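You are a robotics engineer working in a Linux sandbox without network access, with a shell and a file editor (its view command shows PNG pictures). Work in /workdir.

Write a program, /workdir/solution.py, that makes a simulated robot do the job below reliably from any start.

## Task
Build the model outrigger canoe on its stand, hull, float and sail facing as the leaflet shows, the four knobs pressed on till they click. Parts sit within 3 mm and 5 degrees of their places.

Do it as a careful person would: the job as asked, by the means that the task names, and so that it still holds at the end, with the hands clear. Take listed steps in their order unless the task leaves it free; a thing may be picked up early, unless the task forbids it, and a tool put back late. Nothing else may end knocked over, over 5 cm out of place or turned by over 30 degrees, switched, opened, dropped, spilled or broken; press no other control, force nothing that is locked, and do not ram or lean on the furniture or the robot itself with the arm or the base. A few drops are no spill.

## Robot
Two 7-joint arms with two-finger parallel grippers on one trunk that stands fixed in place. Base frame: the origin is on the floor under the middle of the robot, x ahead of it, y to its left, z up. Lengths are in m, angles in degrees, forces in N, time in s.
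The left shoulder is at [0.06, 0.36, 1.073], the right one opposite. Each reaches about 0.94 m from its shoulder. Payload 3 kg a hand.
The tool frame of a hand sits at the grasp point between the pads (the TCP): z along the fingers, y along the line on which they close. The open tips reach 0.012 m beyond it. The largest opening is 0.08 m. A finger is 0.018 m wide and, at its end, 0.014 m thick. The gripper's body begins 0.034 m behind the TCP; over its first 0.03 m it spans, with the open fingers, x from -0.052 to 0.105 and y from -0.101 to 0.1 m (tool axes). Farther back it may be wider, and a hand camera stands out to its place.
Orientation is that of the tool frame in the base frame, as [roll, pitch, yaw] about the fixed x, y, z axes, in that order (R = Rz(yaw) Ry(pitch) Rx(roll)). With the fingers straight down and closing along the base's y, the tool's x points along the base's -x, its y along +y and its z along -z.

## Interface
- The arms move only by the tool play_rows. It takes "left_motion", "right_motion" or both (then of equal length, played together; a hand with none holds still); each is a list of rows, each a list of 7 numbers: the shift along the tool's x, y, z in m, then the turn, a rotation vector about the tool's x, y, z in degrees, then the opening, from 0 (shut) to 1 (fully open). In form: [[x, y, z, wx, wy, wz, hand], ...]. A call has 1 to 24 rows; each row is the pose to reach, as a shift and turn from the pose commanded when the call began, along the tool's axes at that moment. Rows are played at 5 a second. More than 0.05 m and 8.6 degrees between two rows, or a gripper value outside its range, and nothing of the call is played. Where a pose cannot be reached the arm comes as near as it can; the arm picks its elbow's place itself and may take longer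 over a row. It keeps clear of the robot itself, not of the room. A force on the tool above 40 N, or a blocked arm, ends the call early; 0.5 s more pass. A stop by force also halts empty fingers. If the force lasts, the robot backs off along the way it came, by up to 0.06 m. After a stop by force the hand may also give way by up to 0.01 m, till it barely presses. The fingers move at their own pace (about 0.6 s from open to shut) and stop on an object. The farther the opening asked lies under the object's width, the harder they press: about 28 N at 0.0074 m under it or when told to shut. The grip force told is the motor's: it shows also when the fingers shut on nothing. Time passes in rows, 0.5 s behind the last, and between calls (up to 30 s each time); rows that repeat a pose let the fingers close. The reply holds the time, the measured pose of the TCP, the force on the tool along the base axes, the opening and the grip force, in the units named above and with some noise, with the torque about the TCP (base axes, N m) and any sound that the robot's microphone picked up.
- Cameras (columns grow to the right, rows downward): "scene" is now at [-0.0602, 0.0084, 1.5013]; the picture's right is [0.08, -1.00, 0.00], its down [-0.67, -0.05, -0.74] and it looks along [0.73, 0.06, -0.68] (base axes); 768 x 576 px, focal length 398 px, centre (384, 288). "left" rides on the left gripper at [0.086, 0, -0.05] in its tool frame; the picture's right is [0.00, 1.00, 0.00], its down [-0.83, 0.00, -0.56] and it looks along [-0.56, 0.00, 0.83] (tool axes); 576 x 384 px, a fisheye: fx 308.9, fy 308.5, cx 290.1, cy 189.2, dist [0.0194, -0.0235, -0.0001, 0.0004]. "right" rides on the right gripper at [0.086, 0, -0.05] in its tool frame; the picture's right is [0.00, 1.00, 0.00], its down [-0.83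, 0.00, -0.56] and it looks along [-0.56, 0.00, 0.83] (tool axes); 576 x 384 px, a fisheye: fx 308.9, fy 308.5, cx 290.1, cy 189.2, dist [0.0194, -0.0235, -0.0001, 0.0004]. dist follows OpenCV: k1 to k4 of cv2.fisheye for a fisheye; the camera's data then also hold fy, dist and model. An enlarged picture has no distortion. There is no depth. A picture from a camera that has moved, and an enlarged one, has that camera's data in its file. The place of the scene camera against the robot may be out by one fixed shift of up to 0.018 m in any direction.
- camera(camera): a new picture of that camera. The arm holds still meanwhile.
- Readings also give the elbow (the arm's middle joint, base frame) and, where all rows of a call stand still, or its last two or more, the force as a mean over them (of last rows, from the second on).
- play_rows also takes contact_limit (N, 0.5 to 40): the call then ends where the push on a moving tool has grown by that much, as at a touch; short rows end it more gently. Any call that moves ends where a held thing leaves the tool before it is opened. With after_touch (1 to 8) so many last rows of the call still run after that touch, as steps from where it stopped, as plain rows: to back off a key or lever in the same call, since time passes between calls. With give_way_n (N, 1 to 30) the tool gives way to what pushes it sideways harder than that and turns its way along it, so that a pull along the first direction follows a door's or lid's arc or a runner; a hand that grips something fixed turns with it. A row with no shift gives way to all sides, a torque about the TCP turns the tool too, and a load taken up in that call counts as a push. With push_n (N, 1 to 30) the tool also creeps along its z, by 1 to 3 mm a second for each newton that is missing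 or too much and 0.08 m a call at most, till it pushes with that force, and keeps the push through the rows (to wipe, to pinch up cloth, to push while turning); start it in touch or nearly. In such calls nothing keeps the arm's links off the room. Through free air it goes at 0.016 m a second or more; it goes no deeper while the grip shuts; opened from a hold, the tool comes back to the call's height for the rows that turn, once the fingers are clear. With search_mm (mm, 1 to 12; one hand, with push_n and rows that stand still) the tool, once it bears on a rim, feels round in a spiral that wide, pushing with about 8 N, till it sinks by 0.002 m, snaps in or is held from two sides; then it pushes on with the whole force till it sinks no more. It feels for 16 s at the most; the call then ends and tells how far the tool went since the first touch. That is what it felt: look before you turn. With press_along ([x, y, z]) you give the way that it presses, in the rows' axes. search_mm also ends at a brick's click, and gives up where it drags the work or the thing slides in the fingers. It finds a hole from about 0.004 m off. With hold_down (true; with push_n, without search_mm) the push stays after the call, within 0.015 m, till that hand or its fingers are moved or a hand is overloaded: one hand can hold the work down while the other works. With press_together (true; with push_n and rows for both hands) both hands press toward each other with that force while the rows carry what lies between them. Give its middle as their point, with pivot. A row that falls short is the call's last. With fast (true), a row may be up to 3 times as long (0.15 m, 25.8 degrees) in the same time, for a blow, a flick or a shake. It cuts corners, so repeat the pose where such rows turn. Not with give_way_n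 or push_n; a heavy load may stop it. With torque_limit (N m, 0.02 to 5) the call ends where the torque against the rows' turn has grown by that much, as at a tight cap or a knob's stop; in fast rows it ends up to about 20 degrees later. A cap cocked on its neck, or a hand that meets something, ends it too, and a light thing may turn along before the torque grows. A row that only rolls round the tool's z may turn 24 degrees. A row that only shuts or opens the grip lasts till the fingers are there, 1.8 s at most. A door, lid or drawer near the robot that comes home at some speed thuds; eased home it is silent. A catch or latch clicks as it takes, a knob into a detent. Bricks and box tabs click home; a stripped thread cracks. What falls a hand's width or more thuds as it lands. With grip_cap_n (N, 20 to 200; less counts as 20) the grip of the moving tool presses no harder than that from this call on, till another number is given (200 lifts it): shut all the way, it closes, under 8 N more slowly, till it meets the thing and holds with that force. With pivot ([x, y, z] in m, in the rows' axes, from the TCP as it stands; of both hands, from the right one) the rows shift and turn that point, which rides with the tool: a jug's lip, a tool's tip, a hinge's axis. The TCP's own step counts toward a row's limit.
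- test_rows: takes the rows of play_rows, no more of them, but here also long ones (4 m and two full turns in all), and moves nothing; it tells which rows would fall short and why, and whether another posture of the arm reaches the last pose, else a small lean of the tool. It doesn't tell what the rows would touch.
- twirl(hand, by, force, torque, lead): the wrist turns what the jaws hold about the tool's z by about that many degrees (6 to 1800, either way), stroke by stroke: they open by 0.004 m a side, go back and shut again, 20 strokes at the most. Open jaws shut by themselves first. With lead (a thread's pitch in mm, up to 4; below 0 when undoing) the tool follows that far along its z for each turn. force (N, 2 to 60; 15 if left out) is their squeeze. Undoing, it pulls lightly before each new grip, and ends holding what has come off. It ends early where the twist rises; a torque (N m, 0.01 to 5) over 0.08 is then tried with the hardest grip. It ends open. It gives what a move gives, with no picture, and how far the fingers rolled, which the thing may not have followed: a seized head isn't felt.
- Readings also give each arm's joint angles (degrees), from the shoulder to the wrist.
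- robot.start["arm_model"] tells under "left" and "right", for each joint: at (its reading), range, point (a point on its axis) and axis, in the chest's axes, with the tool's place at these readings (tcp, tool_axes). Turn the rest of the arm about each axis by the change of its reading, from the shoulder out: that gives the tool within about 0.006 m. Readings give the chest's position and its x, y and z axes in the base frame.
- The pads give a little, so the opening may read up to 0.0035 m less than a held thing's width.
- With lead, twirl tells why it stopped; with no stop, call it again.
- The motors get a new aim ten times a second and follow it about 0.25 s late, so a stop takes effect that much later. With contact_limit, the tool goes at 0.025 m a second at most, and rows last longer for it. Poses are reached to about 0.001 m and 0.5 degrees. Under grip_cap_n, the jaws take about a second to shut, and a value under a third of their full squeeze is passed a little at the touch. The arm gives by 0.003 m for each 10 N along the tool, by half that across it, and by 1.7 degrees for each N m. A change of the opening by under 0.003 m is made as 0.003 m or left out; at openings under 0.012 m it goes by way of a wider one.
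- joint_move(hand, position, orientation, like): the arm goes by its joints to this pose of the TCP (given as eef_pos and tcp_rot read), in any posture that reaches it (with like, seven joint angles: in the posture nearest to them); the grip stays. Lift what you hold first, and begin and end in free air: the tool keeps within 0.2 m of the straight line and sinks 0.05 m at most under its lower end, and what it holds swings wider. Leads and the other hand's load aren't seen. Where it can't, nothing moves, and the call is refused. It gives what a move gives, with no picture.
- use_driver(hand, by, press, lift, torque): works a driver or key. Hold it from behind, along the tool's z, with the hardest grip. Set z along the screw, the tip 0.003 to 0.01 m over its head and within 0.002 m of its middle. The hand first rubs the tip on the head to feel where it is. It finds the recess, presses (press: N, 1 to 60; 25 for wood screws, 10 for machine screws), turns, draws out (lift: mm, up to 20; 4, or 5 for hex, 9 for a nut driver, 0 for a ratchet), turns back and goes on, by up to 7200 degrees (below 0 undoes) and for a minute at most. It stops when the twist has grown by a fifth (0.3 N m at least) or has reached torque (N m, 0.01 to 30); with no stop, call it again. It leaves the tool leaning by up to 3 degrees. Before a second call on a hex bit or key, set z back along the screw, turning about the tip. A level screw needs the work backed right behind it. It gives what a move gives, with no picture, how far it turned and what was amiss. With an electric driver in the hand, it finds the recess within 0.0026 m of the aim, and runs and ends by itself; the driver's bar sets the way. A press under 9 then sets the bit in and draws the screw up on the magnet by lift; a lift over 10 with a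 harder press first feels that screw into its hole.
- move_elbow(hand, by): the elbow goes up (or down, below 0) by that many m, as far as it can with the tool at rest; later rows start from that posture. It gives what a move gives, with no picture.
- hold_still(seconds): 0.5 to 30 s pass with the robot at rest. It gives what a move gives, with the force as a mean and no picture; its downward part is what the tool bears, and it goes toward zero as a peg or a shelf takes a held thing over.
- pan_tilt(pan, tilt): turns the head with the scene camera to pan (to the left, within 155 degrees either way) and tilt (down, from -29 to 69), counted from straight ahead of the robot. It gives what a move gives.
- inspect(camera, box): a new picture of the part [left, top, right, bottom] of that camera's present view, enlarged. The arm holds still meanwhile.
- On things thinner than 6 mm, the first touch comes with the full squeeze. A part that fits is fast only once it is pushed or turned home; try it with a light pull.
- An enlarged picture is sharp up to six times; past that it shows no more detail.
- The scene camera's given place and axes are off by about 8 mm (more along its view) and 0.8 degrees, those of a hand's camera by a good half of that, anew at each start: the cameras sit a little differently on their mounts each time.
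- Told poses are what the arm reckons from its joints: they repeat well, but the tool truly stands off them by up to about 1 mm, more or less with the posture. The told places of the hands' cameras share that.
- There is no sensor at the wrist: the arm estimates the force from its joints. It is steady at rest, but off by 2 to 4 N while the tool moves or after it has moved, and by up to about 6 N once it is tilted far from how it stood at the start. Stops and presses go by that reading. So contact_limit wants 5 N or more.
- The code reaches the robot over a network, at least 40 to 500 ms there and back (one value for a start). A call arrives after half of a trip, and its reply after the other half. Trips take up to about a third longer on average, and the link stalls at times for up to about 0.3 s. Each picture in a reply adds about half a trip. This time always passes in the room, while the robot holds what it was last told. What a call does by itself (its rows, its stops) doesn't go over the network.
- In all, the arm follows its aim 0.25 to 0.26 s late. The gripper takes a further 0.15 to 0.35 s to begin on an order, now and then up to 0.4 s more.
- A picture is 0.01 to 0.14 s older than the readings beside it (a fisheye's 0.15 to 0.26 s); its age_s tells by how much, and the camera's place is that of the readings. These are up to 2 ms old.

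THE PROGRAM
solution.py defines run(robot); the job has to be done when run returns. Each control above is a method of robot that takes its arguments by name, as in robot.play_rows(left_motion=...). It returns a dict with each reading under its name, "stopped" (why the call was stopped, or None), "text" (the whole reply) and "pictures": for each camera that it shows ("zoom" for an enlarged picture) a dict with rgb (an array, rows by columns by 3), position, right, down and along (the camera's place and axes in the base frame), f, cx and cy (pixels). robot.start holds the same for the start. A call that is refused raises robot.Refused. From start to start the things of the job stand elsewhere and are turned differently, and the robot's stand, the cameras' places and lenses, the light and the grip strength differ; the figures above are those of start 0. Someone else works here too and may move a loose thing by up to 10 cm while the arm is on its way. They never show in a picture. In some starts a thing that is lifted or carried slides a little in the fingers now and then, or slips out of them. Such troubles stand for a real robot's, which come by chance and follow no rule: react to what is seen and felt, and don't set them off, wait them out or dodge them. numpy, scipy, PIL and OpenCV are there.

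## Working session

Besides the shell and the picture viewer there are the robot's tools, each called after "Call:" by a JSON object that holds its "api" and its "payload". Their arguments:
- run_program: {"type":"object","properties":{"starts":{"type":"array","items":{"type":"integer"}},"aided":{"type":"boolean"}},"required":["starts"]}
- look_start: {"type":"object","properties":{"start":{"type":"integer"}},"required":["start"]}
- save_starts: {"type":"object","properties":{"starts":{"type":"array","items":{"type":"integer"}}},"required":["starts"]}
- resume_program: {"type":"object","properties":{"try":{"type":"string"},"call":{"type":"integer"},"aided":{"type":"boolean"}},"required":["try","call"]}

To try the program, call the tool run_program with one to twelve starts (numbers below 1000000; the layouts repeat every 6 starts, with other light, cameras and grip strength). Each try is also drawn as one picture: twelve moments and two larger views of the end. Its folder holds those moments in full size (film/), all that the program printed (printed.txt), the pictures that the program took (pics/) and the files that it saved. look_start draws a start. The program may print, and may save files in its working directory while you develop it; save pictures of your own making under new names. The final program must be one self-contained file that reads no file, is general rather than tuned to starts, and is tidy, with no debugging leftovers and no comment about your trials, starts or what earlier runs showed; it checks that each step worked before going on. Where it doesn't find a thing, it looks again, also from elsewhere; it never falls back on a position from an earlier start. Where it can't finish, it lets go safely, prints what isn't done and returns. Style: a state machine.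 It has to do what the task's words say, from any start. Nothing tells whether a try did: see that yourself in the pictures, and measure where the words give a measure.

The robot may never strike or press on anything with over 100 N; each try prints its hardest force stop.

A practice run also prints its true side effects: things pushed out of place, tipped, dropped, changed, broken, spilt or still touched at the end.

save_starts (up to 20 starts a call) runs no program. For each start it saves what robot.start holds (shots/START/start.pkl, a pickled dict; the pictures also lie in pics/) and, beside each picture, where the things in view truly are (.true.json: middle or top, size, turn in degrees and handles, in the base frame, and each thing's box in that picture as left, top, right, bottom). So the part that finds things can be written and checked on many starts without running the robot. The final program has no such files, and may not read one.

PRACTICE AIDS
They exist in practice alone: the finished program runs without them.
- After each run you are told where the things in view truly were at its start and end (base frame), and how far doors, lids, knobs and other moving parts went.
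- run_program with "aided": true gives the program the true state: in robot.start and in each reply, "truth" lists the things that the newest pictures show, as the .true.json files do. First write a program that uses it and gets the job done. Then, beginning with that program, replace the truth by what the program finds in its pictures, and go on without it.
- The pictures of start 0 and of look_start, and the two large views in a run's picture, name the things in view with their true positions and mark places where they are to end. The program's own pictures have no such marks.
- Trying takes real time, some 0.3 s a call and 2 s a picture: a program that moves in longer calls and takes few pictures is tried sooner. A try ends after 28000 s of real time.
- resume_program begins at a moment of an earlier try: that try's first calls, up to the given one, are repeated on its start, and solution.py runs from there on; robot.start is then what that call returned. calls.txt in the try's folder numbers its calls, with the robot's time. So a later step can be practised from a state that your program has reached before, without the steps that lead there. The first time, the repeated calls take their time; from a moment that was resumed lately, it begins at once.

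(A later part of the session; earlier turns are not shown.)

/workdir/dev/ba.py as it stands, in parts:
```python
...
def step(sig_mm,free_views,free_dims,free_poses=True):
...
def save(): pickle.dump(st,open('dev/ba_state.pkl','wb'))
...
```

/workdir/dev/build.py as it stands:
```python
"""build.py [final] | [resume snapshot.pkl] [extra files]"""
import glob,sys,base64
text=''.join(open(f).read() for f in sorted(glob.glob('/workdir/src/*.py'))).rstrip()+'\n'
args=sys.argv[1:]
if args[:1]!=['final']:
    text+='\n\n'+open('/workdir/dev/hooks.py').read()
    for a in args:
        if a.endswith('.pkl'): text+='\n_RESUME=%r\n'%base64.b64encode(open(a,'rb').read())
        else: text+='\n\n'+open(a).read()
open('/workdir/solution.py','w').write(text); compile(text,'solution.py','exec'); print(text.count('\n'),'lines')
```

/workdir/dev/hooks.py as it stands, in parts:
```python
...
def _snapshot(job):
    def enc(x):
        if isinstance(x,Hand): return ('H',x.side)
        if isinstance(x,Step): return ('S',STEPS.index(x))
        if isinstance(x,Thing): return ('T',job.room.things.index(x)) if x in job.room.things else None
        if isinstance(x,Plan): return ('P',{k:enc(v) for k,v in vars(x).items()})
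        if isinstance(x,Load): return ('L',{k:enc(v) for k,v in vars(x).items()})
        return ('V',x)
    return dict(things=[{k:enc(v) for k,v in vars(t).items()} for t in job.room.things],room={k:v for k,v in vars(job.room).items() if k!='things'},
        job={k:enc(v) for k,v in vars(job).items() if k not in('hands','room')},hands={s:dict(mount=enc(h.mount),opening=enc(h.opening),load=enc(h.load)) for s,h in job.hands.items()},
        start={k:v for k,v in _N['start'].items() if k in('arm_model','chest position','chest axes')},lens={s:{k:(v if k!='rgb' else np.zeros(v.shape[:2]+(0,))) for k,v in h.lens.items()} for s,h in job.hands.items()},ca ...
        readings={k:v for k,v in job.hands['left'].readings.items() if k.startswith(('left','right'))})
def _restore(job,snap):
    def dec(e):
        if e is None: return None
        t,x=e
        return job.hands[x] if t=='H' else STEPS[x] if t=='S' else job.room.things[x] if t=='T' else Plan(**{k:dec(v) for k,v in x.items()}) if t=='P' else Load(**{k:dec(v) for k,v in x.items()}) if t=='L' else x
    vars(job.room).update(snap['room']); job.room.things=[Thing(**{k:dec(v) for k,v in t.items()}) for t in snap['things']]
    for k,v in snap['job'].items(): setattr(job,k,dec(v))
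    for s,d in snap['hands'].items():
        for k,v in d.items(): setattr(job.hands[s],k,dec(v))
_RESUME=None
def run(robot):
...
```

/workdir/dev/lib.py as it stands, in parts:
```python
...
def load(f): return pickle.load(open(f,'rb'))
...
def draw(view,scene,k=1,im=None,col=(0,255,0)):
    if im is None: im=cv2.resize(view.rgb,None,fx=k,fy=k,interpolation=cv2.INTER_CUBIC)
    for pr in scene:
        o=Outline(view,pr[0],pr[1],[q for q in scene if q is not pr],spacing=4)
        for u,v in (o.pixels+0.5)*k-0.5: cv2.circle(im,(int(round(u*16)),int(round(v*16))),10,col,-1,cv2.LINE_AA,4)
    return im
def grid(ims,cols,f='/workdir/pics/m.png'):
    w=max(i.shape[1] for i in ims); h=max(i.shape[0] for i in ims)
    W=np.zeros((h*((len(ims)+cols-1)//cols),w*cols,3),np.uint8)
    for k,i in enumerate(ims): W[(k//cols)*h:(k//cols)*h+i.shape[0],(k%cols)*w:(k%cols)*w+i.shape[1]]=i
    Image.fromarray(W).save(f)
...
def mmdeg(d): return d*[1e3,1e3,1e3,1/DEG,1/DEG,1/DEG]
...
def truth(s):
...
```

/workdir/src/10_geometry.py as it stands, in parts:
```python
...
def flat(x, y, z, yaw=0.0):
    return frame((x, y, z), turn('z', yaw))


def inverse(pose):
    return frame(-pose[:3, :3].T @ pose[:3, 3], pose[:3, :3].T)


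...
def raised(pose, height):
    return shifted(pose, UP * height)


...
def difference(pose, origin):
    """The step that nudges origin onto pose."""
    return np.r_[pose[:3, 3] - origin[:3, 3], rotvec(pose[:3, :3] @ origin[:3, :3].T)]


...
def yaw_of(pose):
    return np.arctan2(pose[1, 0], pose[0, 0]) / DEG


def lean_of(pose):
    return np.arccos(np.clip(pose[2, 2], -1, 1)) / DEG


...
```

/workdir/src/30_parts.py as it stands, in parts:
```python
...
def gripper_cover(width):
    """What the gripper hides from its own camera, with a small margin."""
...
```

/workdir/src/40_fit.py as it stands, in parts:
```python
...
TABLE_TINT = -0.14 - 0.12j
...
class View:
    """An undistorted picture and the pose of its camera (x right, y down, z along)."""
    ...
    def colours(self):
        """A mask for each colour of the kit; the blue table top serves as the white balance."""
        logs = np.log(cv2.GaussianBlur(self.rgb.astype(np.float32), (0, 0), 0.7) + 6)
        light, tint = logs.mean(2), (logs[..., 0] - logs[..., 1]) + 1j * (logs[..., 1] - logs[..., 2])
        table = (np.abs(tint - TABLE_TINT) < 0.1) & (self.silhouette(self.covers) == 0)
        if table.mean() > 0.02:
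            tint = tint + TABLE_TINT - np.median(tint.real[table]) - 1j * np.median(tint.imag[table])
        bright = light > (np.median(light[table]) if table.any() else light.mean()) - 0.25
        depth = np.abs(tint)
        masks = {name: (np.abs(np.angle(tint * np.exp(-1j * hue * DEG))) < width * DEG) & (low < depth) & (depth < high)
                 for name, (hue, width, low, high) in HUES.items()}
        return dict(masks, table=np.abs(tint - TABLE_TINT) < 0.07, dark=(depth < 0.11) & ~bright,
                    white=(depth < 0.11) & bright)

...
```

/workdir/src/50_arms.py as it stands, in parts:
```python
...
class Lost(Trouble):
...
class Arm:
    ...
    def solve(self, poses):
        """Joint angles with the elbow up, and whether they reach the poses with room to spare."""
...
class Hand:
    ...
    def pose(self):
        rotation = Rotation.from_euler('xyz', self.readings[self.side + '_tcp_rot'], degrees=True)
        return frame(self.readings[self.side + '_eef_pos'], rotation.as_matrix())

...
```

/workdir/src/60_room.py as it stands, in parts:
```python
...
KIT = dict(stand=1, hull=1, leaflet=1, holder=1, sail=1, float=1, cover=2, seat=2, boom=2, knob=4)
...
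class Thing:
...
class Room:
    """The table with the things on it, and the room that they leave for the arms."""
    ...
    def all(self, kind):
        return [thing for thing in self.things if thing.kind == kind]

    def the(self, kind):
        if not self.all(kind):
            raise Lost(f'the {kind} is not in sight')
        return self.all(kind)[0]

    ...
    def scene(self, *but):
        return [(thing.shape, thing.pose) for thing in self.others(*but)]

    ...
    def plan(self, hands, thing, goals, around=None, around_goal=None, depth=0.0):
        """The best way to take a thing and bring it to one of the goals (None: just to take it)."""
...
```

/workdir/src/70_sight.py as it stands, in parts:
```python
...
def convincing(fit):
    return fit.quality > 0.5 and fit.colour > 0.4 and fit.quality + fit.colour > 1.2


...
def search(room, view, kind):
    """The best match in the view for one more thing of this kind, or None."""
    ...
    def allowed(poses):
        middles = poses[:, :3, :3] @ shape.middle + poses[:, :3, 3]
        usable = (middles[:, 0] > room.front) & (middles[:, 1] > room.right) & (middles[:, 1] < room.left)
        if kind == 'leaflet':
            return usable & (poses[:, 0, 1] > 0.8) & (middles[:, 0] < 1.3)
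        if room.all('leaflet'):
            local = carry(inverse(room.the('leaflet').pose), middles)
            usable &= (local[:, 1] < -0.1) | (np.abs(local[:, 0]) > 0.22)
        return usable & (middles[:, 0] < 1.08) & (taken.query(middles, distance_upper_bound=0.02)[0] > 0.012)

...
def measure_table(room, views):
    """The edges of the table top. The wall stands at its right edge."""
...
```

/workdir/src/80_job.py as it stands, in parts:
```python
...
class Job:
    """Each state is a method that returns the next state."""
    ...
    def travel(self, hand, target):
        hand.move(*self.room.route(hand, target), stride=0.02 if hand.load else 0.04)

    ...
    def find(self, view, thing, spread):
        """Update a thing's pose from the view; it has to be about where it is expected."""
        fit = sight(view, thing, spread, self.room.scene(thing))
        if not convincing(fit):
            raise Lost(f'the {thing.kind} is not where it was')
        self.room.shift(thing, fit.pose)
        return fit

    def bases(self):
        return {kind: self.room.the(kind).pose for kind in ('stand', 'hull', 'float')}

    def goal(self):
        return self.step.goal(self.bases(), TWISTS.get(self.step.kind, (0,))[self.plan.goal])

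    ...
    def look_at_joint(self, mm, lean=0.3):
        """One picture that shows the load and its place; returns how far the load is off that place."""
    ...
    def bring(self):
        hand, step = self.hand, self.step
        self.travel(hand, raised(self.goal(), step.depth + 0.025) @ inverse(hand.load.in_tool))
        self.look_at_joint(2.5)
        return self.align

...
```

```bash
cd /workdir && cat runs/011_start0/log.txt; ls runs/011_start0
```

```text
== calibrate  (call 0, 0s cpu)
c1 1.9 play_rows l 6  [ 549.8  290.4 1119.2] yaw -0 F [ 0.5 -0.7  1.9] w 80.1 j3 2 j7 8 ey 0.35  
c2 3.1 play_rows l 2  [ 549.9  290.  1119.8] yaw -0 F [-0.5 -0.6  1.2] w 80.1 j3 2 j7 8 ey 0.35  
c3 view 1 left f=324
c4 5.6 play_rows l 2  [ 549.9  290.  1119.8] yaw -0 F [-0.6 -0.5  1.1] w 20.3 j3 2 j7 8 ey 0.35  
c5 view 2 left f=575
c6 8.7 play_rows r 5  [ 529.5 -160.2 1130.6] yaw 0 F [ 0.4 -0.8 -0.8] w 80.1 j3 15 j7 21 ey -0.34  
c7 10.0 play_rows r 2  [ 529.5 -160.1 1130.2] yaw 0 F [-0.3 -0.6 -0.5] w 80.1 j3 15 j7 21 ey -0.34  
c8 view 3 right f=324
c9 12.5 play_rows r 2  [ 529.5 -160.1 1130.2] yaw 0 F [-0.3 -0.6 -0.5] w 19.5 j3 15 j7 21 ey -0.34  
c10 view 4 right f=582
== survey  (call 10, 2s cpu)
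c11 15.8 play_rows l 4  [ 550.1  290.4 1120. ] yaw 0 F [ 0.7 -0.6 -1.4] w 0.0 j3 3 j7 10 ey 0.36  
c12 17.0 play_rows l 2  [ 550.1  290.3 1120.2] yaw 0 F [ 0.5 -0.6 -1.3] w 0.0 j3 3 j7 10 ey 0.36  
c13 view 5 left f=258
c14 19.1 play_rows r 4  [ 530.  -159.6 1130.1] yaw -0 F [ 0.1  0.2 -0.1] w 0.0 j3 16 j7 25 ey -0.34  
c15 20.4 play_rows r 2  [ 530.  -159.7 1130. ] yaw -0 F [ 0.1  0.1 -0.1] w 0.0 j3 16 j7 25 ey -0.34  
c16 view 6 right f=259
    stand [804.  91. 749.] -93 0 None
    hull [645.  61. 771.] -81 1 None
    leaflet [1296.  171.  873.] -88 0 None
    holder [ 795. -228.  756.] -114 0 None
    sail [ 851. -254.  859.] 156 1 None
    float [873. 279. 771.] 0 0 None
    cover [844. 444. 762.] 35 0 None
    cover [825. 349. 763.] 167 0 None
    seat [607. 308. 749.] 94 0 None
    seat [708. 401. 749.] 90 0 None
    boom [788. -93. 745.] -11 0 None
    boom [ 810. -152.  744.] 1 0 None
    knob [ 655. -194.  748.] 86 0 None
    knob [ 697. -166.  747.] 71 0 None
    knob [ 706. -224.  747.] 80 0 None
    knob [ 641. -245.  747.] 89 0 None
    table 0.74 0.5250701052850419 -0.5353418148029585 0.6934138483515252
== choose  (call 16, 10s cpu)
== make_room hull (call 16, 10s cpu)
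== pick hull (call 16, 10s cpu)
c17 31.2 play_rows l 7  [ 420.3  420.1 1049.9] yaw -0 F [2.3 0.7 0.9] w 0.0 j3 -9 j7 -5 ey 0.37  
c18 36.1 play_rows r 20  [645.3  61.2 974.9] yaw 98 F [ 1.5  0.  -0.1] w 59.8 j3 20 j7 -55 ey -0.24  
c19 37.7 play_rows r 4  [645.2  61.4 822.6] yaw 99 F [ 0.5  0.5 -0.2] w 59.8 j3 17 j7 -54 ey -0.23  
c20 view 7 right f=238
   fit hull q 0.86 c 0.82 n 519 d [-1.49 -0.39  0.7   0.46  0.68  0.25] sd [0.11 0.03 0.05 0.04 0.13 0.02]
c21 39.8 play_rows r 1  [643.2  60.6 802.3] yaw 99 F [-0.8  0.3  1.3] w 59.8 j3 17 j7 -54 ey -0.22  
c22 view 8 right f=240
   fit hull q 0.87 c 0.81 n 532 d [-0.06 -0.11  0.14 -0.05 -0.1  -0.03] sd [0.1  0.04 0.04 0.03 0.12 0.02]
c23 42.0 play_rows r 2  [643.   60.7 788.7] yaw 99 F [ 0.1 -0.6  1.2] w 59.8 j3 17 j7 -54 ey -0.22  
c24 43.2 play_rows r 2  [643.1  61.2 777. ] yaw 98 F [-0.5  0.5 -0.3] w 59.8 j3 16 j7 -53 ey -0.22  
c25 45.3 play_rows r 2  [643.2  61.  777.1] yaw 98 F [ 0.3  0.2 -0.1] w 48.1 j3 16 j7 -53 ey -0.22  
c26 46.7 play_rows r 3  [643.6  60.1 797.5] yaw 98 F [-0.4  0.2 -2.3] w 48.1 j3 17 j7 -53 ey -0.22  
== draw_stand hull (call 26, 11s cpu)
c27 51.6 play_rows r 20  [ 606.3 -298.9  811.3] yaw 90 F [ 1.  -0.3 -1.6] w 48.1 j3 15 j7 -74 ey -0.38  
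c28 56.3 play_rows l 19  [755.1  95.5 811.9] yaw -92 F [ 0.1 -1.   0.4] w 45.2 j3 3 j7 -70 ey 0.26  
c29 view 9 left f=268
   fit stand q 0.66 c 0.48 n 660 d [ 0.81  0.05  1.08 -0.09  0.23 -0.03] sd [0.05 0.07 0.08 0.06 0.08 0.04]
SAY trouble: the stand is not where it was
calls.txt
film
film.png
log.txt
pics
printed.txt
s0000_calibrate.pkl
s0010_survey.pkl
s0016_choose.pkl
s0016_make_room.pkl
s0016_pick.pkl
s0026_draw_stand.pkl
solution.py
v001.jpg
v001.pkl
v002.jpg
v002.pkl
v003.jpg
v003.pkl
v004.jpg
v004.pkl
v005.jpg
v005.pkl
v006.jpg
v006.pkl
v007.jpg
v007.pkl
v008.jpg
v008.pkl
v009.jpg
v009.pkl
```

```bash
cd /workdir && cat > dev/show.py <<'E'
"""show.py run cols n n n  -> pics/m.png"""
import sys,glob,numpy as np
from PIL import Image,ImageDraw
d=glob.glob(f'/workdir/runs/{sys.argv[1]}*')[0]; cols=int(sys.argv[2]); ims=[]
for a in sys.argv[3:]:
    if a.startswith('r'):
        import pickle,cv2; im=Image.fromarray(cv2.imdecode(pickle.load(open(f'{d}/v{int(a[1:]):03d}.pkl','rb'))['png'],1))
    else: im=Image.open(f'{d}/v{int(a):03d}.jpg')
    ImageDraw.Draw(im).text((4,4),a,fill=(255,255,0)); ims.append(im)
W=Image.new('RGB',(576*cols,576*((len(ims)+cols-1)//cols)))
for k,i in enumerate(ims): W.paste(i,(k%cols*576,k//cols*576))
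if W.width>1500: W=W.resize((1500,W.height*1500//W.width),Image.LANCZOS)
W.save('/workdir/pics/m.png')
E
python3 dev/show.py 011 2 5 6 8 9
```

```text
(no output)
```

View /workdir/pics/m.png

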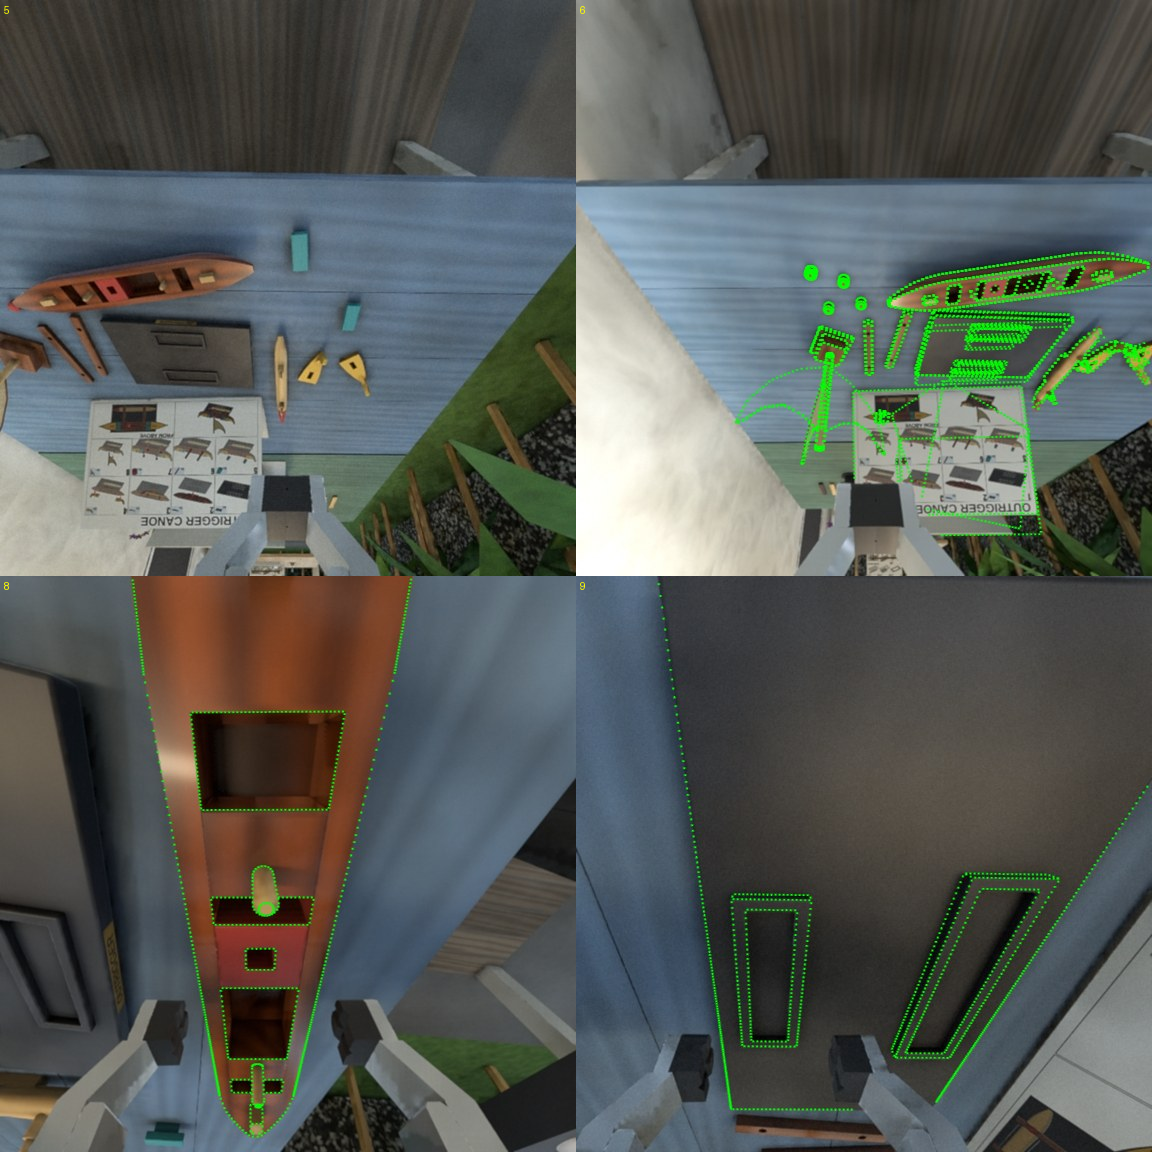

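```bash
cd /workdir && python3 - <<'E'
p='src/40_fit.py'; s=open(p).read()
s=s.replace("""        return dict(masks, table=np.abs(tint - TABLE_TINT) < 0.07, dark=(depth < 0.11) & ~bright,
                    white=(depth < 0.11) & bright)""","""        return dict(masks, table=np.abs(tint - TABLE_TINT) < 0.07, dark=(np.abs(tint - (0.04 + 0.04j)) < 0.15) & ~bright,
                    white=(depth < 0.11) & bright)""")
open(p,'w').write(s)
p='src/70_sight.py'; s=open(p).read()
s=s.replace("(middles[:, 0] < 1.3)","(middles[:, 0] < 1.12)")
open(p,'w').write(s)
E
cat >> dev/lib.py <<'E'
def view_of(run,n):
    d=load(glob.glob(f'/workdir/runs/{run}*')[0]+f'/v{n:03d}.pkl')
    v=View(dict(rgb=cv2.imdecode(d['png'],1),f=d['f'],cx=d['cx'],cy=d['cy']),d['pose'],[(gripper_cover(d['width']),d['tcp'])]); v.d=d
    return v
E
cat > /tmp/a.py <<'E'
import sys; sys.path.insert(0,'/workdir/dev')
from lib import *
room=Room(); vs=[view_of('011',n) for n in (5,6)]
measure_table(room,vs); print(room.front,room.right,room.left); t=time.time(); tr=truth(0)
for kind,count in KIT.items():
    while len(room.all(kind))<count:
        fits=[f for f in (search(room,v,kind) for v in vs) if f]
        if not fits: print('missing',kind); break
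        f=max(fits,key=merit); room.things.append(Thing(kind,f.pose))
        print(kind,[(round(g.quality,2),round(g.colour,2),int(g.points)) for g in fits],min((mmdeg(difference(f.pose,q)).round(1).tolist() for k,q in tr if k==kind),key=lambda d:abs(d[0])+abs(d[1])))
print(time.time()-t); grid([draw(v,room.scene(),1.3) for v in vs],2)
E
python3 /tmp/a.py 2>&1 | sed 's/np.float64//g'
```

```text
0.5250701052850419 -0.5353418148029585 0.6934138483515252
stand [((0.62), 0.93, 239), ((0.67), 0.95, 230)] [-0.2, -0.6, -1.6, -0.1, -0.1, 0.3]
hull [((0.86), 0.88, 231), ((0.83), 0.93, 233)] [1.8, 0.3, -1.4, -0.3, -0.5, -0.5]
leaflet [((0.65), 0.59, 117), ((0.51), 0.55, 96)] [-1.9, -2.2, -0.6, -0.9, 0.5, -0.2]
holder [((0.65), 0.99, 57), ((0.8), 0.98, 60)] [-1.0, 0.6, -0.1, -0.0, -0.1, 90.5]
sail [((0.77), 0.9, 73)] [-1.0, 0.1, 0.2, 0.6, 1.1, 0.9]
float [((0.88), 0.82, 40), ((0.81), 0.86, 50)] [2.8, -0.4, -0.2, -0.0, -0.0, 0.3]
cover [((0.85), 0.95, 34), ((0.67), 0.97, 32)] [1.1, -0.4, 0.2, -0.1, 0.0, -0.0]
cover [((0.7), 0.98, 35), ((0.78), 0.96, 46)] [0.1, -0.6, -0.1, 0.0, -0.0, 3.3]
seat [((0.84), 1.0, 30)] [1.5, 0.0, -0.6, -0.0, -0.0, 179.1]
seat [((0.77), 1.0, 25)] [1.8, 0.7, -0.7, 0.0, 0.1, -178.8]
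boom [((0.92), 1.0, 42), ((0.92), 1.0, 24)] [-0.6, 0.1, 0.4, -0.0, 0.0, -0.7]
boom [((0.91), 1.0, 49), ((0.92), 1.0, 24)] [0.9, -1.3, -1.5, -0.0, 0.0, -0.8]
knob [((0.78), 0.92, 10), ((0.75), 1.0, 14)] [0.1, 0.1, -0.1, 0.0, -0.0, -102.4]
knob [((0.78), 0.92, 10), ((0.81), 1.0, 12)] [-0.5, 0.1, -0.1, 0.0, -0.0, -88.0]
knob [((0.78), 0.92, 10), ((0.73), 0.99, 15)] [-0.6, -0.1, 0.1, -0.0, -0.0, -44.8]
knob [((0.78), 0.92, 10), ((0.8), 0.99, 13)] [-0.2, -0.0, -0.0, 0.0, -0.0, -70.2]
7.550457715988159
```

```bash
cd /workdir && python3 dev/build.py
```

```text
1503 lines
```

Call:
{"api": "run_program", "payload": {"starts": [0]}}

```text
start 0: the program ran to its end; ended at 82 s after 41 calls; force stops 0; side effects: cn hull is still touched; picture: runs/012_start0/film.png
truly, at the start (base frame, m): canoe stand middle [0.804, 0.092, 0.751], turned -93.0 degrees; canoe hull middle [0.643, 0.061, 0.772], turned -81.0 degrees; outrigger float middle [0.865, 0.28, 0.772], turned 0.0 degrees; canoe sail middle [0.852, -0.254, 0.859], turned 155.0 degrees; deck cover middle [0.826, 0.35, 0.763], turned 163.0 degrees; canoe seat middle [0.606, 0.308, 0.749], turned -85.0 degrees; cross boom middle [0.788, -0.093, 0.745], turned -10.0 degrees; deck cover middle [0.842, 0.444, 0.763], turned 35.0 degrees; canoe seat middle [0.707, 0.4, 0.749], turned -92.0 degrees; cross boom middle [0.809, -0.151, 0.745], turned 2.0 degrees; boom knob middle [0.655, -0.194, 0.747], turned 160.0 degrees; boom knob middle [0.641, -0.245, 0.747], turned 145.0 degrees; boom knob middle [0.697, -0.166, 0.747], turned 165.0 degrees; boom knob middle [0.706, -0.224, 0.747], turned 162.0 degrees; mast holder middle [0.796, -0.229, 0.756], turned 155.0 degrees; leaflet middle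 [1.037, 0.025, 0.873], turned -88.0 degrees
truly, at the end (base frame, m): canoe stand middle [0.626, 0.059, 0.751], turned -92.0 degrees; canoe hull middle [0.674, 0.059, 0.819], turned -92.0 degrees; outrigger float middle [0.865, 0.28, 0.772], turned 0.0 degrees; canoe sail middle [0.852, -0.254, 0.859], turned 155.0 degrees; deck cover middle [0.826, 0.35, 0.763], turned 163.0 degrees; canoe seat middle [0.606, 0.308, 0.749], turned -85.0 degrees; cross boom middle [0.788, -0.093, 0.745], turned -10.0 degrees; deck cover middle [0.842, 0.444, 0.763], turned 35.0 degrees; canoe seat middle [0.707, 0.4, 0.749], turned -92.0 degrees; cross boom middle [0.809, -0.151, 0.745], turned 2.0 degrees; boom knob middle [0.655, -0.194, 0.747], turned 160.0 degrees; boom knob middle [0.641, -0.245, 0.747], turned 145.0 degrees; boom knob middle [0.697, -0.166, 0.747], turned 165.0 degrees; boom knob middle [0.706, -0.224, 0.747], turned 162.0 degrees; mast holder middle [0.796, -0.229, 0.756], turned 155.0 degrees; leaflet middle [1.037, 0.025, 0.873], turned -88.0 degrees
trouble: the stand is not where it was
```

```bash
cd /workdir && sed -n '/== draw_stand/,$p' runs/012_start0/log.txt | cut -c1-220
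```

```text
== draw_stand hull (call 26, 11s cpu)
c27 51.0 play_rows r 20  [ 603.9 -299.8  813.4] yaw 90 F [ 2.3 -0.6 -3.6] w 48.1 j3 15 j7 -74 ey -0.37  
c28 55.8 play_rows l 19  [753.6  92.2 813.5] yaw -93 F [1.  0.4 0.3] w 45.2 j3 3 j7 -70 ey 0.26  
c29 view 9 left f=269
   fit stand q 0.66 c 0.77 n 675 d [ 0.43  0.11  0.34  0.03  0.25 -0.06] sd [0.05 0.07 0.08 0.06 0.08 0.04]
c30 58.0 play_rows l 1  [753.9  93.6 793. ] yaw -93 F [ 2.1 -0.7  0.7] w 45.2 j3 3 j7 -70 ey 0.26  
c31 view 10 left f=263
   fit stand q 0.63 c 0.77 n 716 d [-0.06 -0.3   0.45 -0.02  0.04  0.01] sd [0.05 0.06 0.07 0.05 0.07 0.04]
c32 60.1 play_rows l 2  [754.4  94.4 780.7] yaw -93 F [0.6 0.9 0.5] w 45.2 j3 3 j7 -70 ey 0.26  
c33 61.3 play_rows l 2  [755.3  93.6 769.1] yaw -93 F [1.4 0.7 1.1] w 45.2 j3 3 j7 -71 ey 0.25  
c34 63.4 play_rows l 2  [754.1  93.8 769.4] yaw -93 F [ 0.6  0.8 -0.3] w 32.8 j3 3 j7 -71 ey 0.26  
c35 68.0 play_rows l 19  [575.7  60.8 769.4] yaw -92 F [0.1 1.6 0.6] w 32.8 j3 3 j7 -60 ey 0.24  
c36 69.7 play_rows l 2  [575.8  60.8 769.5] yaw -92 F [1.4 1.3 0.9] w 40.8 j3 3 j7 -60 ey 0.24  
c37 71.3 play_rows l 4  [576.3  61.6 869.4] yaw -92 F [ 1.5  0.3 -1.1] w 40.8 j3 4 j7 -60 ey 0.27  
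c38 view 11 left f=341
   fit stand q 0.69 c 0.86 n 754 d [ 0.38  0.13 -1.05 -0.01  0.12 -0.08] sd [0.05 0.03 0.08 0.06 0.08 0.03]
c39 76.7 play_rows l 18  [ 420.4  420.6 1048.4] yaw 0 F [ 0.5 -1.   0.5] w 40.8 j3 -9 j7 -5 ey 0.37  
== bring hull (call 39, 12s cpu)
c40 81.5 play_rows r 20  [673.6  58.6 824. ] yaw 88 F [ 0.9 -1.  -2.2] w 48.1 j3 16 j7 -46 ey -0.22  
c41 view 12 right f=243
   fit hull q 0.80 c 0.75 n 628 d [ 0.06 -0.14  0.27  0.14 -0.16 -0.07] sd [0.07 0.02 0.03 0.02 0.07 0.03]
   fit stand q 0.62 c -0.78 n 273 d [-0.37 -1.05  1.09  0.26 -0.88 -0.17] sd [0.34 0.18 0.44 0.18 0.18 0.19]
SAY trouble: the stand is not where it was
```

```bash
cd /workdir && python3 dev/show.py 012 2 11 12
```

```text
(no output)
```

View /workdir/pics/m.png

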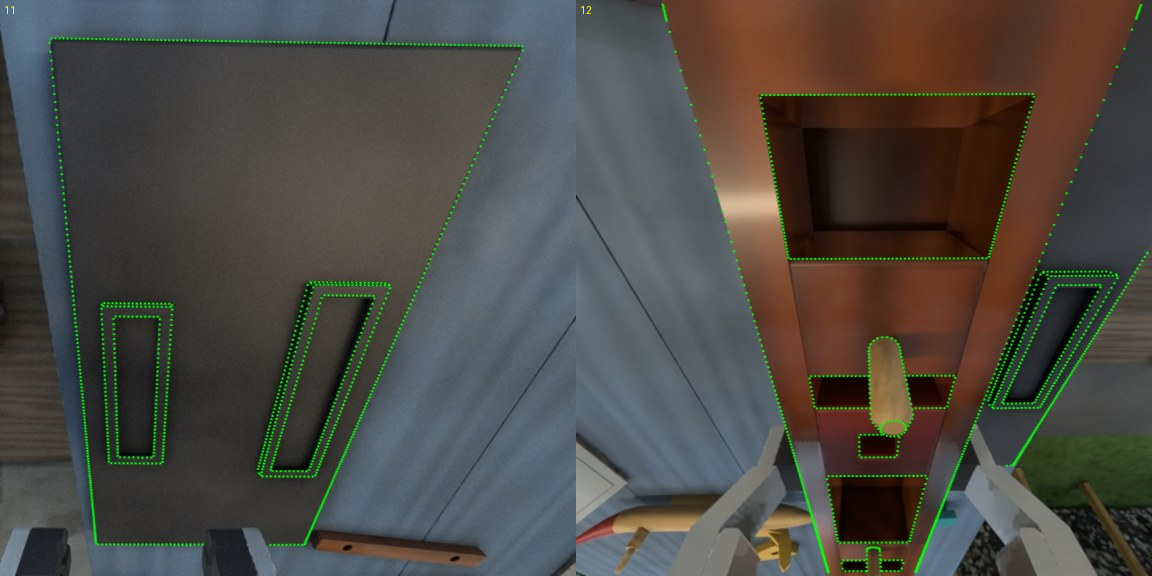

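```bash
cd /workdir && python3 - <<'E'
p='src/80_job.py'; s=open(p).read()
s=s.replace("""        if not convincing(fit):
            raise Lost(f'the {thing.kind} is not where it was')""","""        if not (fit.quality > 0.5 if thing.kind == 'stand' else convincing(fit)):
            raise Lost(f'the {thing.kind} is not where it was')""")
s=s.replace("""        self.travel(hand, raised(self.goal(), step.depth + 0.025) @ inverse(hand.load.in_tool))
        self.look_at_joint(2.5)
""","""        aside = flat(0, -0.06 * (step.kind == 'hull'), step.depth + 0.025)
        self.travel(hand, self.goal() @ aside @ inverse(hand.load.in_tool))
        self.look_at_joint(2.5)
""")
open(p,'w').write(s)
E
python3 dev/build.py runs/012_start0/s0039_bring.pkl; tail -3 runs/012_start0/calls.txt | cut -c1-200; head -3 runs/012_start0/calls.txt | cut -c1-200
```

```text
1506 lines
39 76.7 s play_rows
40 81.5 s play_rows
41 81.8 s inspect
1 1.9 s play_rows
2 3.1 s play_rows
3 3.4 s inspect
```

Call:
{"api": "resume_program", "payload": {"try": "012_start0", "call": 39}}

```text
start 0: the program crashed; ended at 77 s after 0 calls; force stops 0; side effects: cn hull is still touched; picture: runs/013_start0/film.png
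truly, at the start (base frame, m): canoe stand middle [0.804, 0.092, 0.751], turned -93.0 degrees; canoe hull middle [0.643, 0.061, 0.772], turned -81.0 degrees; outrigger float middle [0.865, 0.28, 0.772], turned 0.0 degrees; canoe sail middle [0.852, -0.254, 0.859], turned 155.0 degrees; deck cover middle [0.826, 0.35, 0.763], turned 163.0 degrees; canoe seat middle [0.606, 0.308, 0.749], turned -85.0 degrees; cross boom middle [0.788, -0.093, 0.745], turned -10.0 degrees; deck cover middle [0.842, 0.444, 0.763], turned 35.0 degrees; canoe seat middle [0.707, 0.4, 0.749], turned -92.0 degrees; cross boom middle [0.809, -0.151, 0.745], turned 2.0 degrees; boom knob middle [0.655, -0.194, 0.747], turned 160.0 degrees; boom knob middle [0.641, -0.245, 0.747], turned 145.0 degrees; boom knob middle [0.697, -0.166, 0.747], turned 165.0 degrees; boom knob middle [0.706, -0.224, 0.747], turned 162.0 degrees; mast holder middle [0.796, -0.229, 0.756], turned 155.0 degrees; leaflet middle [1.037, 0.025, 0.873], turned -88.0 degrees
truly, at the end (base frame, m): canoe stand middle [0.626, 0.059, 0.751], turned -92.0 degrees; canoe hull middle [0.605, -0.3, 0.808], turned -90.0 degrees; outrigger float middle [0.865, 0.28, 0.772], turned 0.0 degrees; canoe sail middle [0.852, -0.254, 0.859], turned 155.0 degrees; deck cover middle [0.826, 0.35, 0.763], turned 163.0 degrees; canoe seat middle [0.606, 0.308, 0.749], turned -85.0 degrees; cross boom middle [0.788, -0.093, 0.745], turned -10.0 degrees; deck cover middle [0.842, 0.444, 0.763], turned 35.0 degrees; canoe seat middle [0.707, 0.4, 0.749], turned -92.0 degrees; cross boom middle [0.809, -0.151, 0.745], turned 2.0 degrees; boom knob middle [0.655, -0.194, 0.747], turned 160.0 degrees; boom knob middle [0.641, -0.245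, 0.747], turned 145.0 degrees; boom knob middle [0.697, -0.166, 0.747], turned 165.0 degrees; boom knob middle [0.706, -0.224, 0.747], turned 162.0 degrees; mast holder middle [0.796, -0.229, 0.756], turned 155.0 degrees
Traceback (most recent call last):
  File "solution.py", line 1502, in run
    try: job.run()
         ~~~~~~~^^
  File "solution.py", line 1166, in run
    state = state()
  File "solution.py", line 1462, in w
    pickle.dump(_snapshot(self),open(f"s{_N['call']:04d}_{name}.pkl",'wb'))
    ~~~~~~~~~~~^^^^^^^^^^^^^^^^^^^^^^^^^^^^^^^^^^^^^^^^^^^^^^^^^^^^^^^^^^^^
_pickle.PicklingError: Can't pickle <class '<run_path>.Job'>: import of module '<run_path>' failed
```

```bash
cd /workdir && cat runs/013*/log.txt | cut -c1-220 | head -90
```

```text
== bring hull (call 39, 0s cpu)
Traceback (most recent call last):
  File "solution.py", line 1502, in run
    try: job.run()
         ~~~~~~~^^
  File "solution.py", line 1166, in run
    state = state()
  File "solution.py", line 1462, in w
    pickle.dump(_snapshot(self),open(f"s{_N['call']:04d}_{name}.pkl",'wb'))
    ~~~~~~~~~~~^^^^^^^^^^^^^^^^^^^^^^^^^^^^^^^^^^^^^^^^^^^^^^^^^^^^^^^^^^^^
_pickle.PicklingError: Can't pickle <class '<run_path>.Job'>: import of module '<run_path>' failed
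```

```bash
cd /workdir && sed -i "s/if k not in('hands','room')}/if k not in('hands','room') and not callable(v)}/" dev/hooks.py && python3 dev/build.py runs/012_start0/s0039_bring.pkl
```

```text
1506 lines
```

Call:
{"api": "resume_program", "payload": {"try": "012_start0", "call": 39}}

```text
start 0: the program ran to its end; ended at 110 s after 19 calls; force stops 0; side effects: none; picture: runs/014_start0/film.png
truly, at the start (base frame, m): canoe stand middle [0.804, 0.092, 0.751], turned -93.0 degrees; canoe hull middle [0.643, 0.061, 0.772], turned -81.0 degrees; outrigger float middle [0.865, 0.28, 0.772], turned 0.0 degrees; canoe sail middle [0.852, -0.254, 0.859], turned 155.0 degrees; deck cover middle [0.826, 0.35, 0.763], turned 163.0 degrees; canoe seat middle [0.606, 0.308, 0.749], turned -85.0 degrees; cross boom middle [0.788, -0.093, 0.745], turned -10.0 degrees; deck cover middle [0.842, 0.444, 0.763], turned 35.0 degrees; canoe seat middle [0.707, 0.4, 0.749], turned -92.0 degrees; cross boom middle [0.809, -0.151, 0.745], turned 2.0 degrees; boom knob middle [0.655, -0.194, 0.747], turned 160.0 degrees; boom knob middle [0.641, -0.245, 0.747], turned 145.0 degrees; boom knob middle [0.697, -0.166, 0.747], turned 165.0 degrees; boom knob middle [0.706, -0.224, 0.747], turned 162.0 degrees; mast holder middle [0.796, -0.229, 0.756], turned 155.0 degrees; leaflet middle [1.037, 0.025, 0.873], turned -88.0 degrees
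truly, at the end (base frame, m): canoe stand middle [0.626, 0.059, 0.751], turned -92.0 degrees; canoe hull middle [0.671, 0.058, 0.789], turned -92.0 degrees; outrigger float middle [0.865, 0.28, 0.772], turned 0.0 degrees; canoe sail middle [0.852, -0.254, 0.859], turned 155.0 degrees; deck cover middle [0.826, 0.35, 0.763], turned 163.0 degrees; canoe seat middle [0.606, 0.308, 0.749], turned -85.0 degrees; cross boom middle [0.788, -0.093, 0.745], turned -10.0 degrees; deck cover middle [0.842, 0.444, 0.763], turned 35.0 degrees; canoe seat middle [0.707, 0.4, 0.749], turned -92.0 degrees; cross boom middle [0.809, -0.151, 0.745], turned 2.0 degrees; boom knob middle [0.655, -0.194, 0.747], turned 160.0 degrees; boom knob middle [0.641, -0.245, 0.747], turned 145.0 degrees; boom knob middle [0.697, -0.166, 0.747], turned 165.0 degrees; boom knob middle [0.706, -0.224, 0.747], turned 162.0 degrees
hull sits [0.63 2.13 2.08] [-0.96  0.54  0.9 ]
trouble: there is no free way for the left hand
```

```bash
cd /workdir && cat runs/014*/log.txt | cut -c1-220 | head -90
```

```text
== bring hull (call 39, 0s cpu)
c40 81.6 play_rows r 20  [613.   60.5 824.3] yaw 88 F [ 1.2 -0.7 -2.4] w 48.1 j3 17 j7 -41 ey -0.23  
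c41 view 1 right f=243
   fit hull q 0.80 c 0.76 n 629 d [ 0.13 -0.15  0.28  0.14 -0.23 -0.07] sd [0.07 0.02 0.03 0.02 0.07 0.03]
   fit stand q 0.70 c 0.13 n 190 d [ 1.4  -0.15 -2.81 -0.48 -0.07 -0.38] sd [0.19 0.14 0.34 0.14 0.23 0.12]
== align hull (call 41, 1s cpu)
c42 85.6 play_rows r 10  [674.1  58.6 800.7] yaw 88 F [ 0.7  0.7 -2.9] w 48.1 j3 16 j7 -45 ey -0.22  
c43 view 2 right f=243
   fit hull q 0.80 c 0.73 n 628 d [-0.06  0.01 -0.01  0.    0.06 -0.  ] sd [0.07 0.02 0.03 0.02 0.07 0.03]
   fit stand q 0.58 c -0.87 n 287 d [-3.03 -0.84  2.86  1.14 -0.49  0.05] sd [0.3  0.17 0.32 0.15 0.15 0.18]
SAY   miss [3.72 1.06 7.82] [-1.    0.49  0.14]
c44 87.9 play_rows r 2  [669.4  57.4 804.2] yaw 87 F [-0.6  0.7 -2.3] w 48.1 j3 16 j7 -45 ey -0.22  
c45 view 3 right f=243
   fit hull q 0.80 c 0.75 n 629 d [ 0.  0.  0.  0. -0. -0.] sd [0.07 0.02 0.03 0.03 0.07 0.03]
   fit stand q 0.65 c -0.91 n 293 d [ 0.22  0.44  0.1   0.27 -0.34 -0.24] sd [0.27 0.16 0.32 0.15 0.16 0.17]
SAY   miss [-0.88  0.21 10.95] [-0.48  0.49 -0.02]
c46 90.2 play_rows r 2  [670.3  56.9 803.8] yaw 87 F [-0.4  0.  -2.4] w 48.1 j3 16 j7 -45 ey -0.22  
c47 view 4 right f=243
   fit hull q 0.80 c 0.70 n 628 d [-0.  0.  0.  0.  0.  0.] sd [0.07 0.02 0.03 0.03 0.07 0.03]
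   fit stand q 0.64 c -0.87 n 289 d [-0.23 -0.26  0.07  0.36 -0.15 -0.32] sd [0.28 0.17 0.32 0.16 0.16 0.18]
SAY   miss [ 0.59  0.72 10.38] [-0.25  0.22  0.3 ]
c48 92.5 play_rows r 2  [669.8  55.8 804.9] yaw 87 F [ 1.3  1.3 -3.7] w 48.1 j3 16 j7 -45 ey -0.22  
c49 view 5 right f=243
   fit hull q 0.81 c 0.73 n 629 d [ 0.  0.  0.  0.  0. -0.] sd [0.07 0.02 0.03 0.03 0.07 0.03]
   fit stand q 0.63 c -0.91 n 289 d [-0.03  0.04 -0.19  0.15  0.06 -0.07] sd [0.28 0.17 0.33 0.16 0.16 0.18]
SAY   miss [ 0.38 -0.27 11.73] [-0.32 -0.25  0.36]
c50 94.9 play_rows r 2  [669.8  56.1 804.2] yaw 87 F [ 0.1  0.4 -2.8] w 48.1 j3 16 j7 -44 ey -0.23  
c51 view 6 right f=243
   fit hull q 0.81 c 0.75 n 629 d [ 0.01 -0.   -0.   -0.   -0.01 -0.  ] sd [0.07 0.02 0.03 0.03 0.07 0.03]
   fit stand q 0.63 c -0.91 n 290 d [ 0.05  0.18 -0.02  0.17  0.02 -0.2 ] sd [0.28 0.18 0.33 0.16 0.16 0.18]
SAY   miss [ 0.36  0.38 11.08] [ 0.   -0.3   0.06]
== enter hull (call 51, 4s cpu)
c52 97.6 play_rows r 4  [670.   55.7 799.2] yaw 87 F [1.5 0.8 1.6] w 48.1 j3 16 j7 -45 ey -0.22  
c53 view 7 right f=243
   fit hull q 0.81 c 0.71 n 631 d [-0.   -0.05 -0.   -0.06  0.    0.  ] sd [0.07 0.02 0.03 0.03 0.07 0.03]
   fit stand q 0.62 c -0.87 n 291 d [-0.54  0.09 -0.42 -0.21  0.32  0.13] sd [0.32 0.19 0.37 0.17 0.18 0.2 ]
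SAY   entered [ 0.79 -0.5   6.74] [-0.12 -0.3   0.14] [1.5 0.8 1.6] 1.3842250251157138
== seat hull (call 53, 5s cpu)
c54 100.1 play_rows r 3 {'contact_limit': 6} [670.1  56.1 798.3] yaw 87 F [0.8 1.3 0. ] w 48.1 j3 16 j7 -45 ey -0.22 stopped in row 3 (right hand): the force on the tool changed by as much as was asked; the commanded pos
SAY   seated [0.8 1.3 0. ] 5.835085045483468
c55 101.7 play_rows r 2  [670.   55.2 797.3] yaw 87 F [-0.2  0.9 -0.7] w 55.9 j3 16 j7 -45 ey -0.22  
c56 103.5 play_rows r 5  [669.9  55.1 837.8] yaw 87 F [ 0.1 -0.4 -0.7] w 55.9 j3 17 j7 -45 ey -0.23  
== check hull (call 56, 5s cpu)
c57 view 8 right f=222
   fit stand q 0.67 c -0.25 n 291 d [ 0.39 -0.84 -0.51 -0.21  0.11 -0.08] sd [0.12 0.07 0.16 0.09 0.14 0.07]
   fit hull q 0.86 c 0.86 n 480 d [ 0.63  2.13  2.08 -0.96  0.54  0.9 ] sd [0.11 0.04 0.06 0.04 0.13 0.02]
SAY hull sits [0.63 2.13 2.08] [-0.96  0.54  0.9 ]
== choose hull (call 57, 6s cpu)
== pick float (call 57, 6s cpu)
c58 110.0 play_rows r 18  [ 419.6 -329.1 1049.6] yaw -0 F [-0.2 -0.2 -1.7] w 55.9 j3 6 j7 2 ey -0.35  
SAY trouble: there is no free way for the left hand
```

```bash
cd /workdir && python3 dev/show.py 014 2 1 r1 6 8
```

```text
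(no output)
```

View /workdir/pics/m.png

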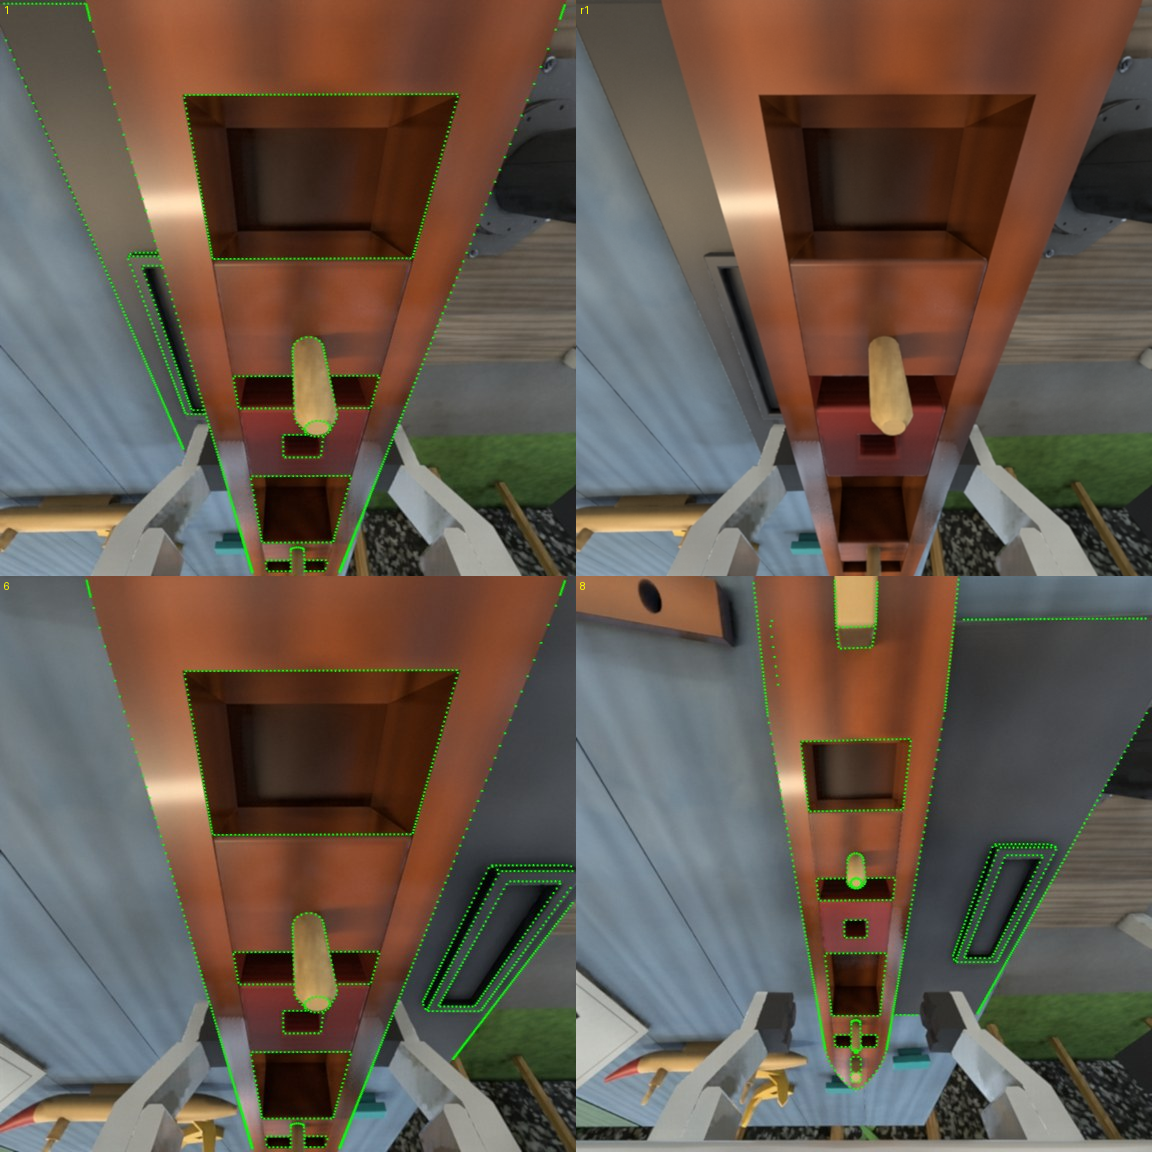

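```bash
cd /workdir && cat >> dev/lib.py <<'E'
class _R:
    class Refused(Exception): pass
def job_from(path):
    snap=load(glob.glob(path)[0]); r=_R(); r.start=dict(snap['start'],pictures=snap['lens'],**snap['readings'])
    src=open('/workdir/dev/hooks.py').read(); i=src.index('def _restore'); j=src.index('_RESUME=None'); exec(src[i:j],globals())
    job=Job(r); _restore(job,snap); return job
E
cat > /tmp/a.py <<'E'
import sys; sys.path.insert(0,'/workdir/dev')
from lib import *
job=job_from('runs/014*/s0057_pick.pkl'); room=job.room
for t in room.things: print(t.kind,(t.pose[:3,3]*1e3).round(1),round(yaw_of(t.pose),1),round(lean_of(t.pose),2))
th=room.the('float'); plan=room.plan(list(job.hands.values()),th,[job.step.goal(job.bases())],depth=.007)
print(plan.hand.side,plan.grip,plan.cost)
h=plan.hand; tgt=raised(th.pose@plan.grip,0.045); print(tgt,h.pose)
for dz in np.arange(0,0.3,0.03): print(dz,h.arm.solve(np.array([raised(tgt,dz)])))
E
python3 /tmp/a.py
```

```text
stand [624.3  58.3 737.7] -93.1 1.15
hull [670.7  57.6 756.1] -92.2 0.18
leaflet [1041.9   22.7  739.9] -88.2 1.06
holder [ 795.8 -228.2  739.9] -24.4 0.05
sail [ 796.4 -229.5  748.1] 155.8 0.87
float [867.  279.  739.4] 0.3 0.08
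cover [843.4 443.4 739.9] 35.0 0.05
cover [826.2 349.4 739.8] 165.8 0.07
seat [606.2 307.7 739.9] 94.1 0.02
seat [709.2 400.4 739.3] -90.3 0.09
boom [786.3 -93.4 740.2] -10.8 0.02
boom [ 809.9 -153.   738.3] 1.2 0.04
knob [ 697.3 -165.9  739.9] 93.0 0.02
knob [ 706.1 -224.   739.9] 53.0 0.02
knob [ 640.9 -245.1  739.9] 64.7 0.02
knob [ 655.4 -193.9  740. ] 157.1 0.01
left [[-1.     0.     0.    -0.015]
 [ 0.     1.     0.     0.   ]
 [ 0.     0.    -1.     0.024]
 [ 0.     0.     0.     1.   ]] 1.1503206914444797
[[-1.    -0.005  0.001  0.852]
 [-0.005  1.     0.     0.279]
 [-0.001  0.    -1.     0.808]
 [ 0.     0.     0.     1.   ]] [[-1.     0.     0.003  0.42 ]
 [ 0.     1.    -0.005  0.42 ]
 [-0.003 -0.005 -1.     1.048]
 [ 0.     0.     0.     1.   ]]
0.0 (array([[ 0.102,  1.22 ,  0.   ,  0.79 , -0.   ,  1.13 ,  0.107]]), array([ True]))
0.03 (array([[ 0.102,  1.161,  0.   ,  0.82 , -0.   ,  1.158,  0.107]]), array([ True]))
0.06 (array([[ 0.102,  1.114,  0.   ,  0.829, -0.   ,  1.197,  0.107]]), array([ True]))
0.09 (array([[ 0.102,  1.078,  0.   ,  0.817, -0.   ,  1.245,  0.107]]), array([ True]))
0.12 (array([[ 0.102,  1.055,  0.   ,  0.783, -0.   ,  1.302,  0.107]]), array([ True]))
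0.15 (array([[ 0.102,  1.048,  0.   ,  0.719, -0.   ,  1.373,  0.107]]), array([ True]))
0.18 (array([[ 0.102,  1.082,  0.   ,  0.581, -0.   ,  1.477,  0.107]]), array([ True]))
0.21 (array([[ 0.102,  1.123,  0.   ,  0.559, -0.   ,  1.589,  0.107]]), array([False]))
0.24 (array([[ 0.102,  1.174,  0.   ,  0.559, -0.   ,  1.707,  0.107]]), array([False]))
0.27 (array([[ 0.102,  0.958,  0.   ,  0.559, -0.   ,  1.662,  0.107]]), array([False]))
```

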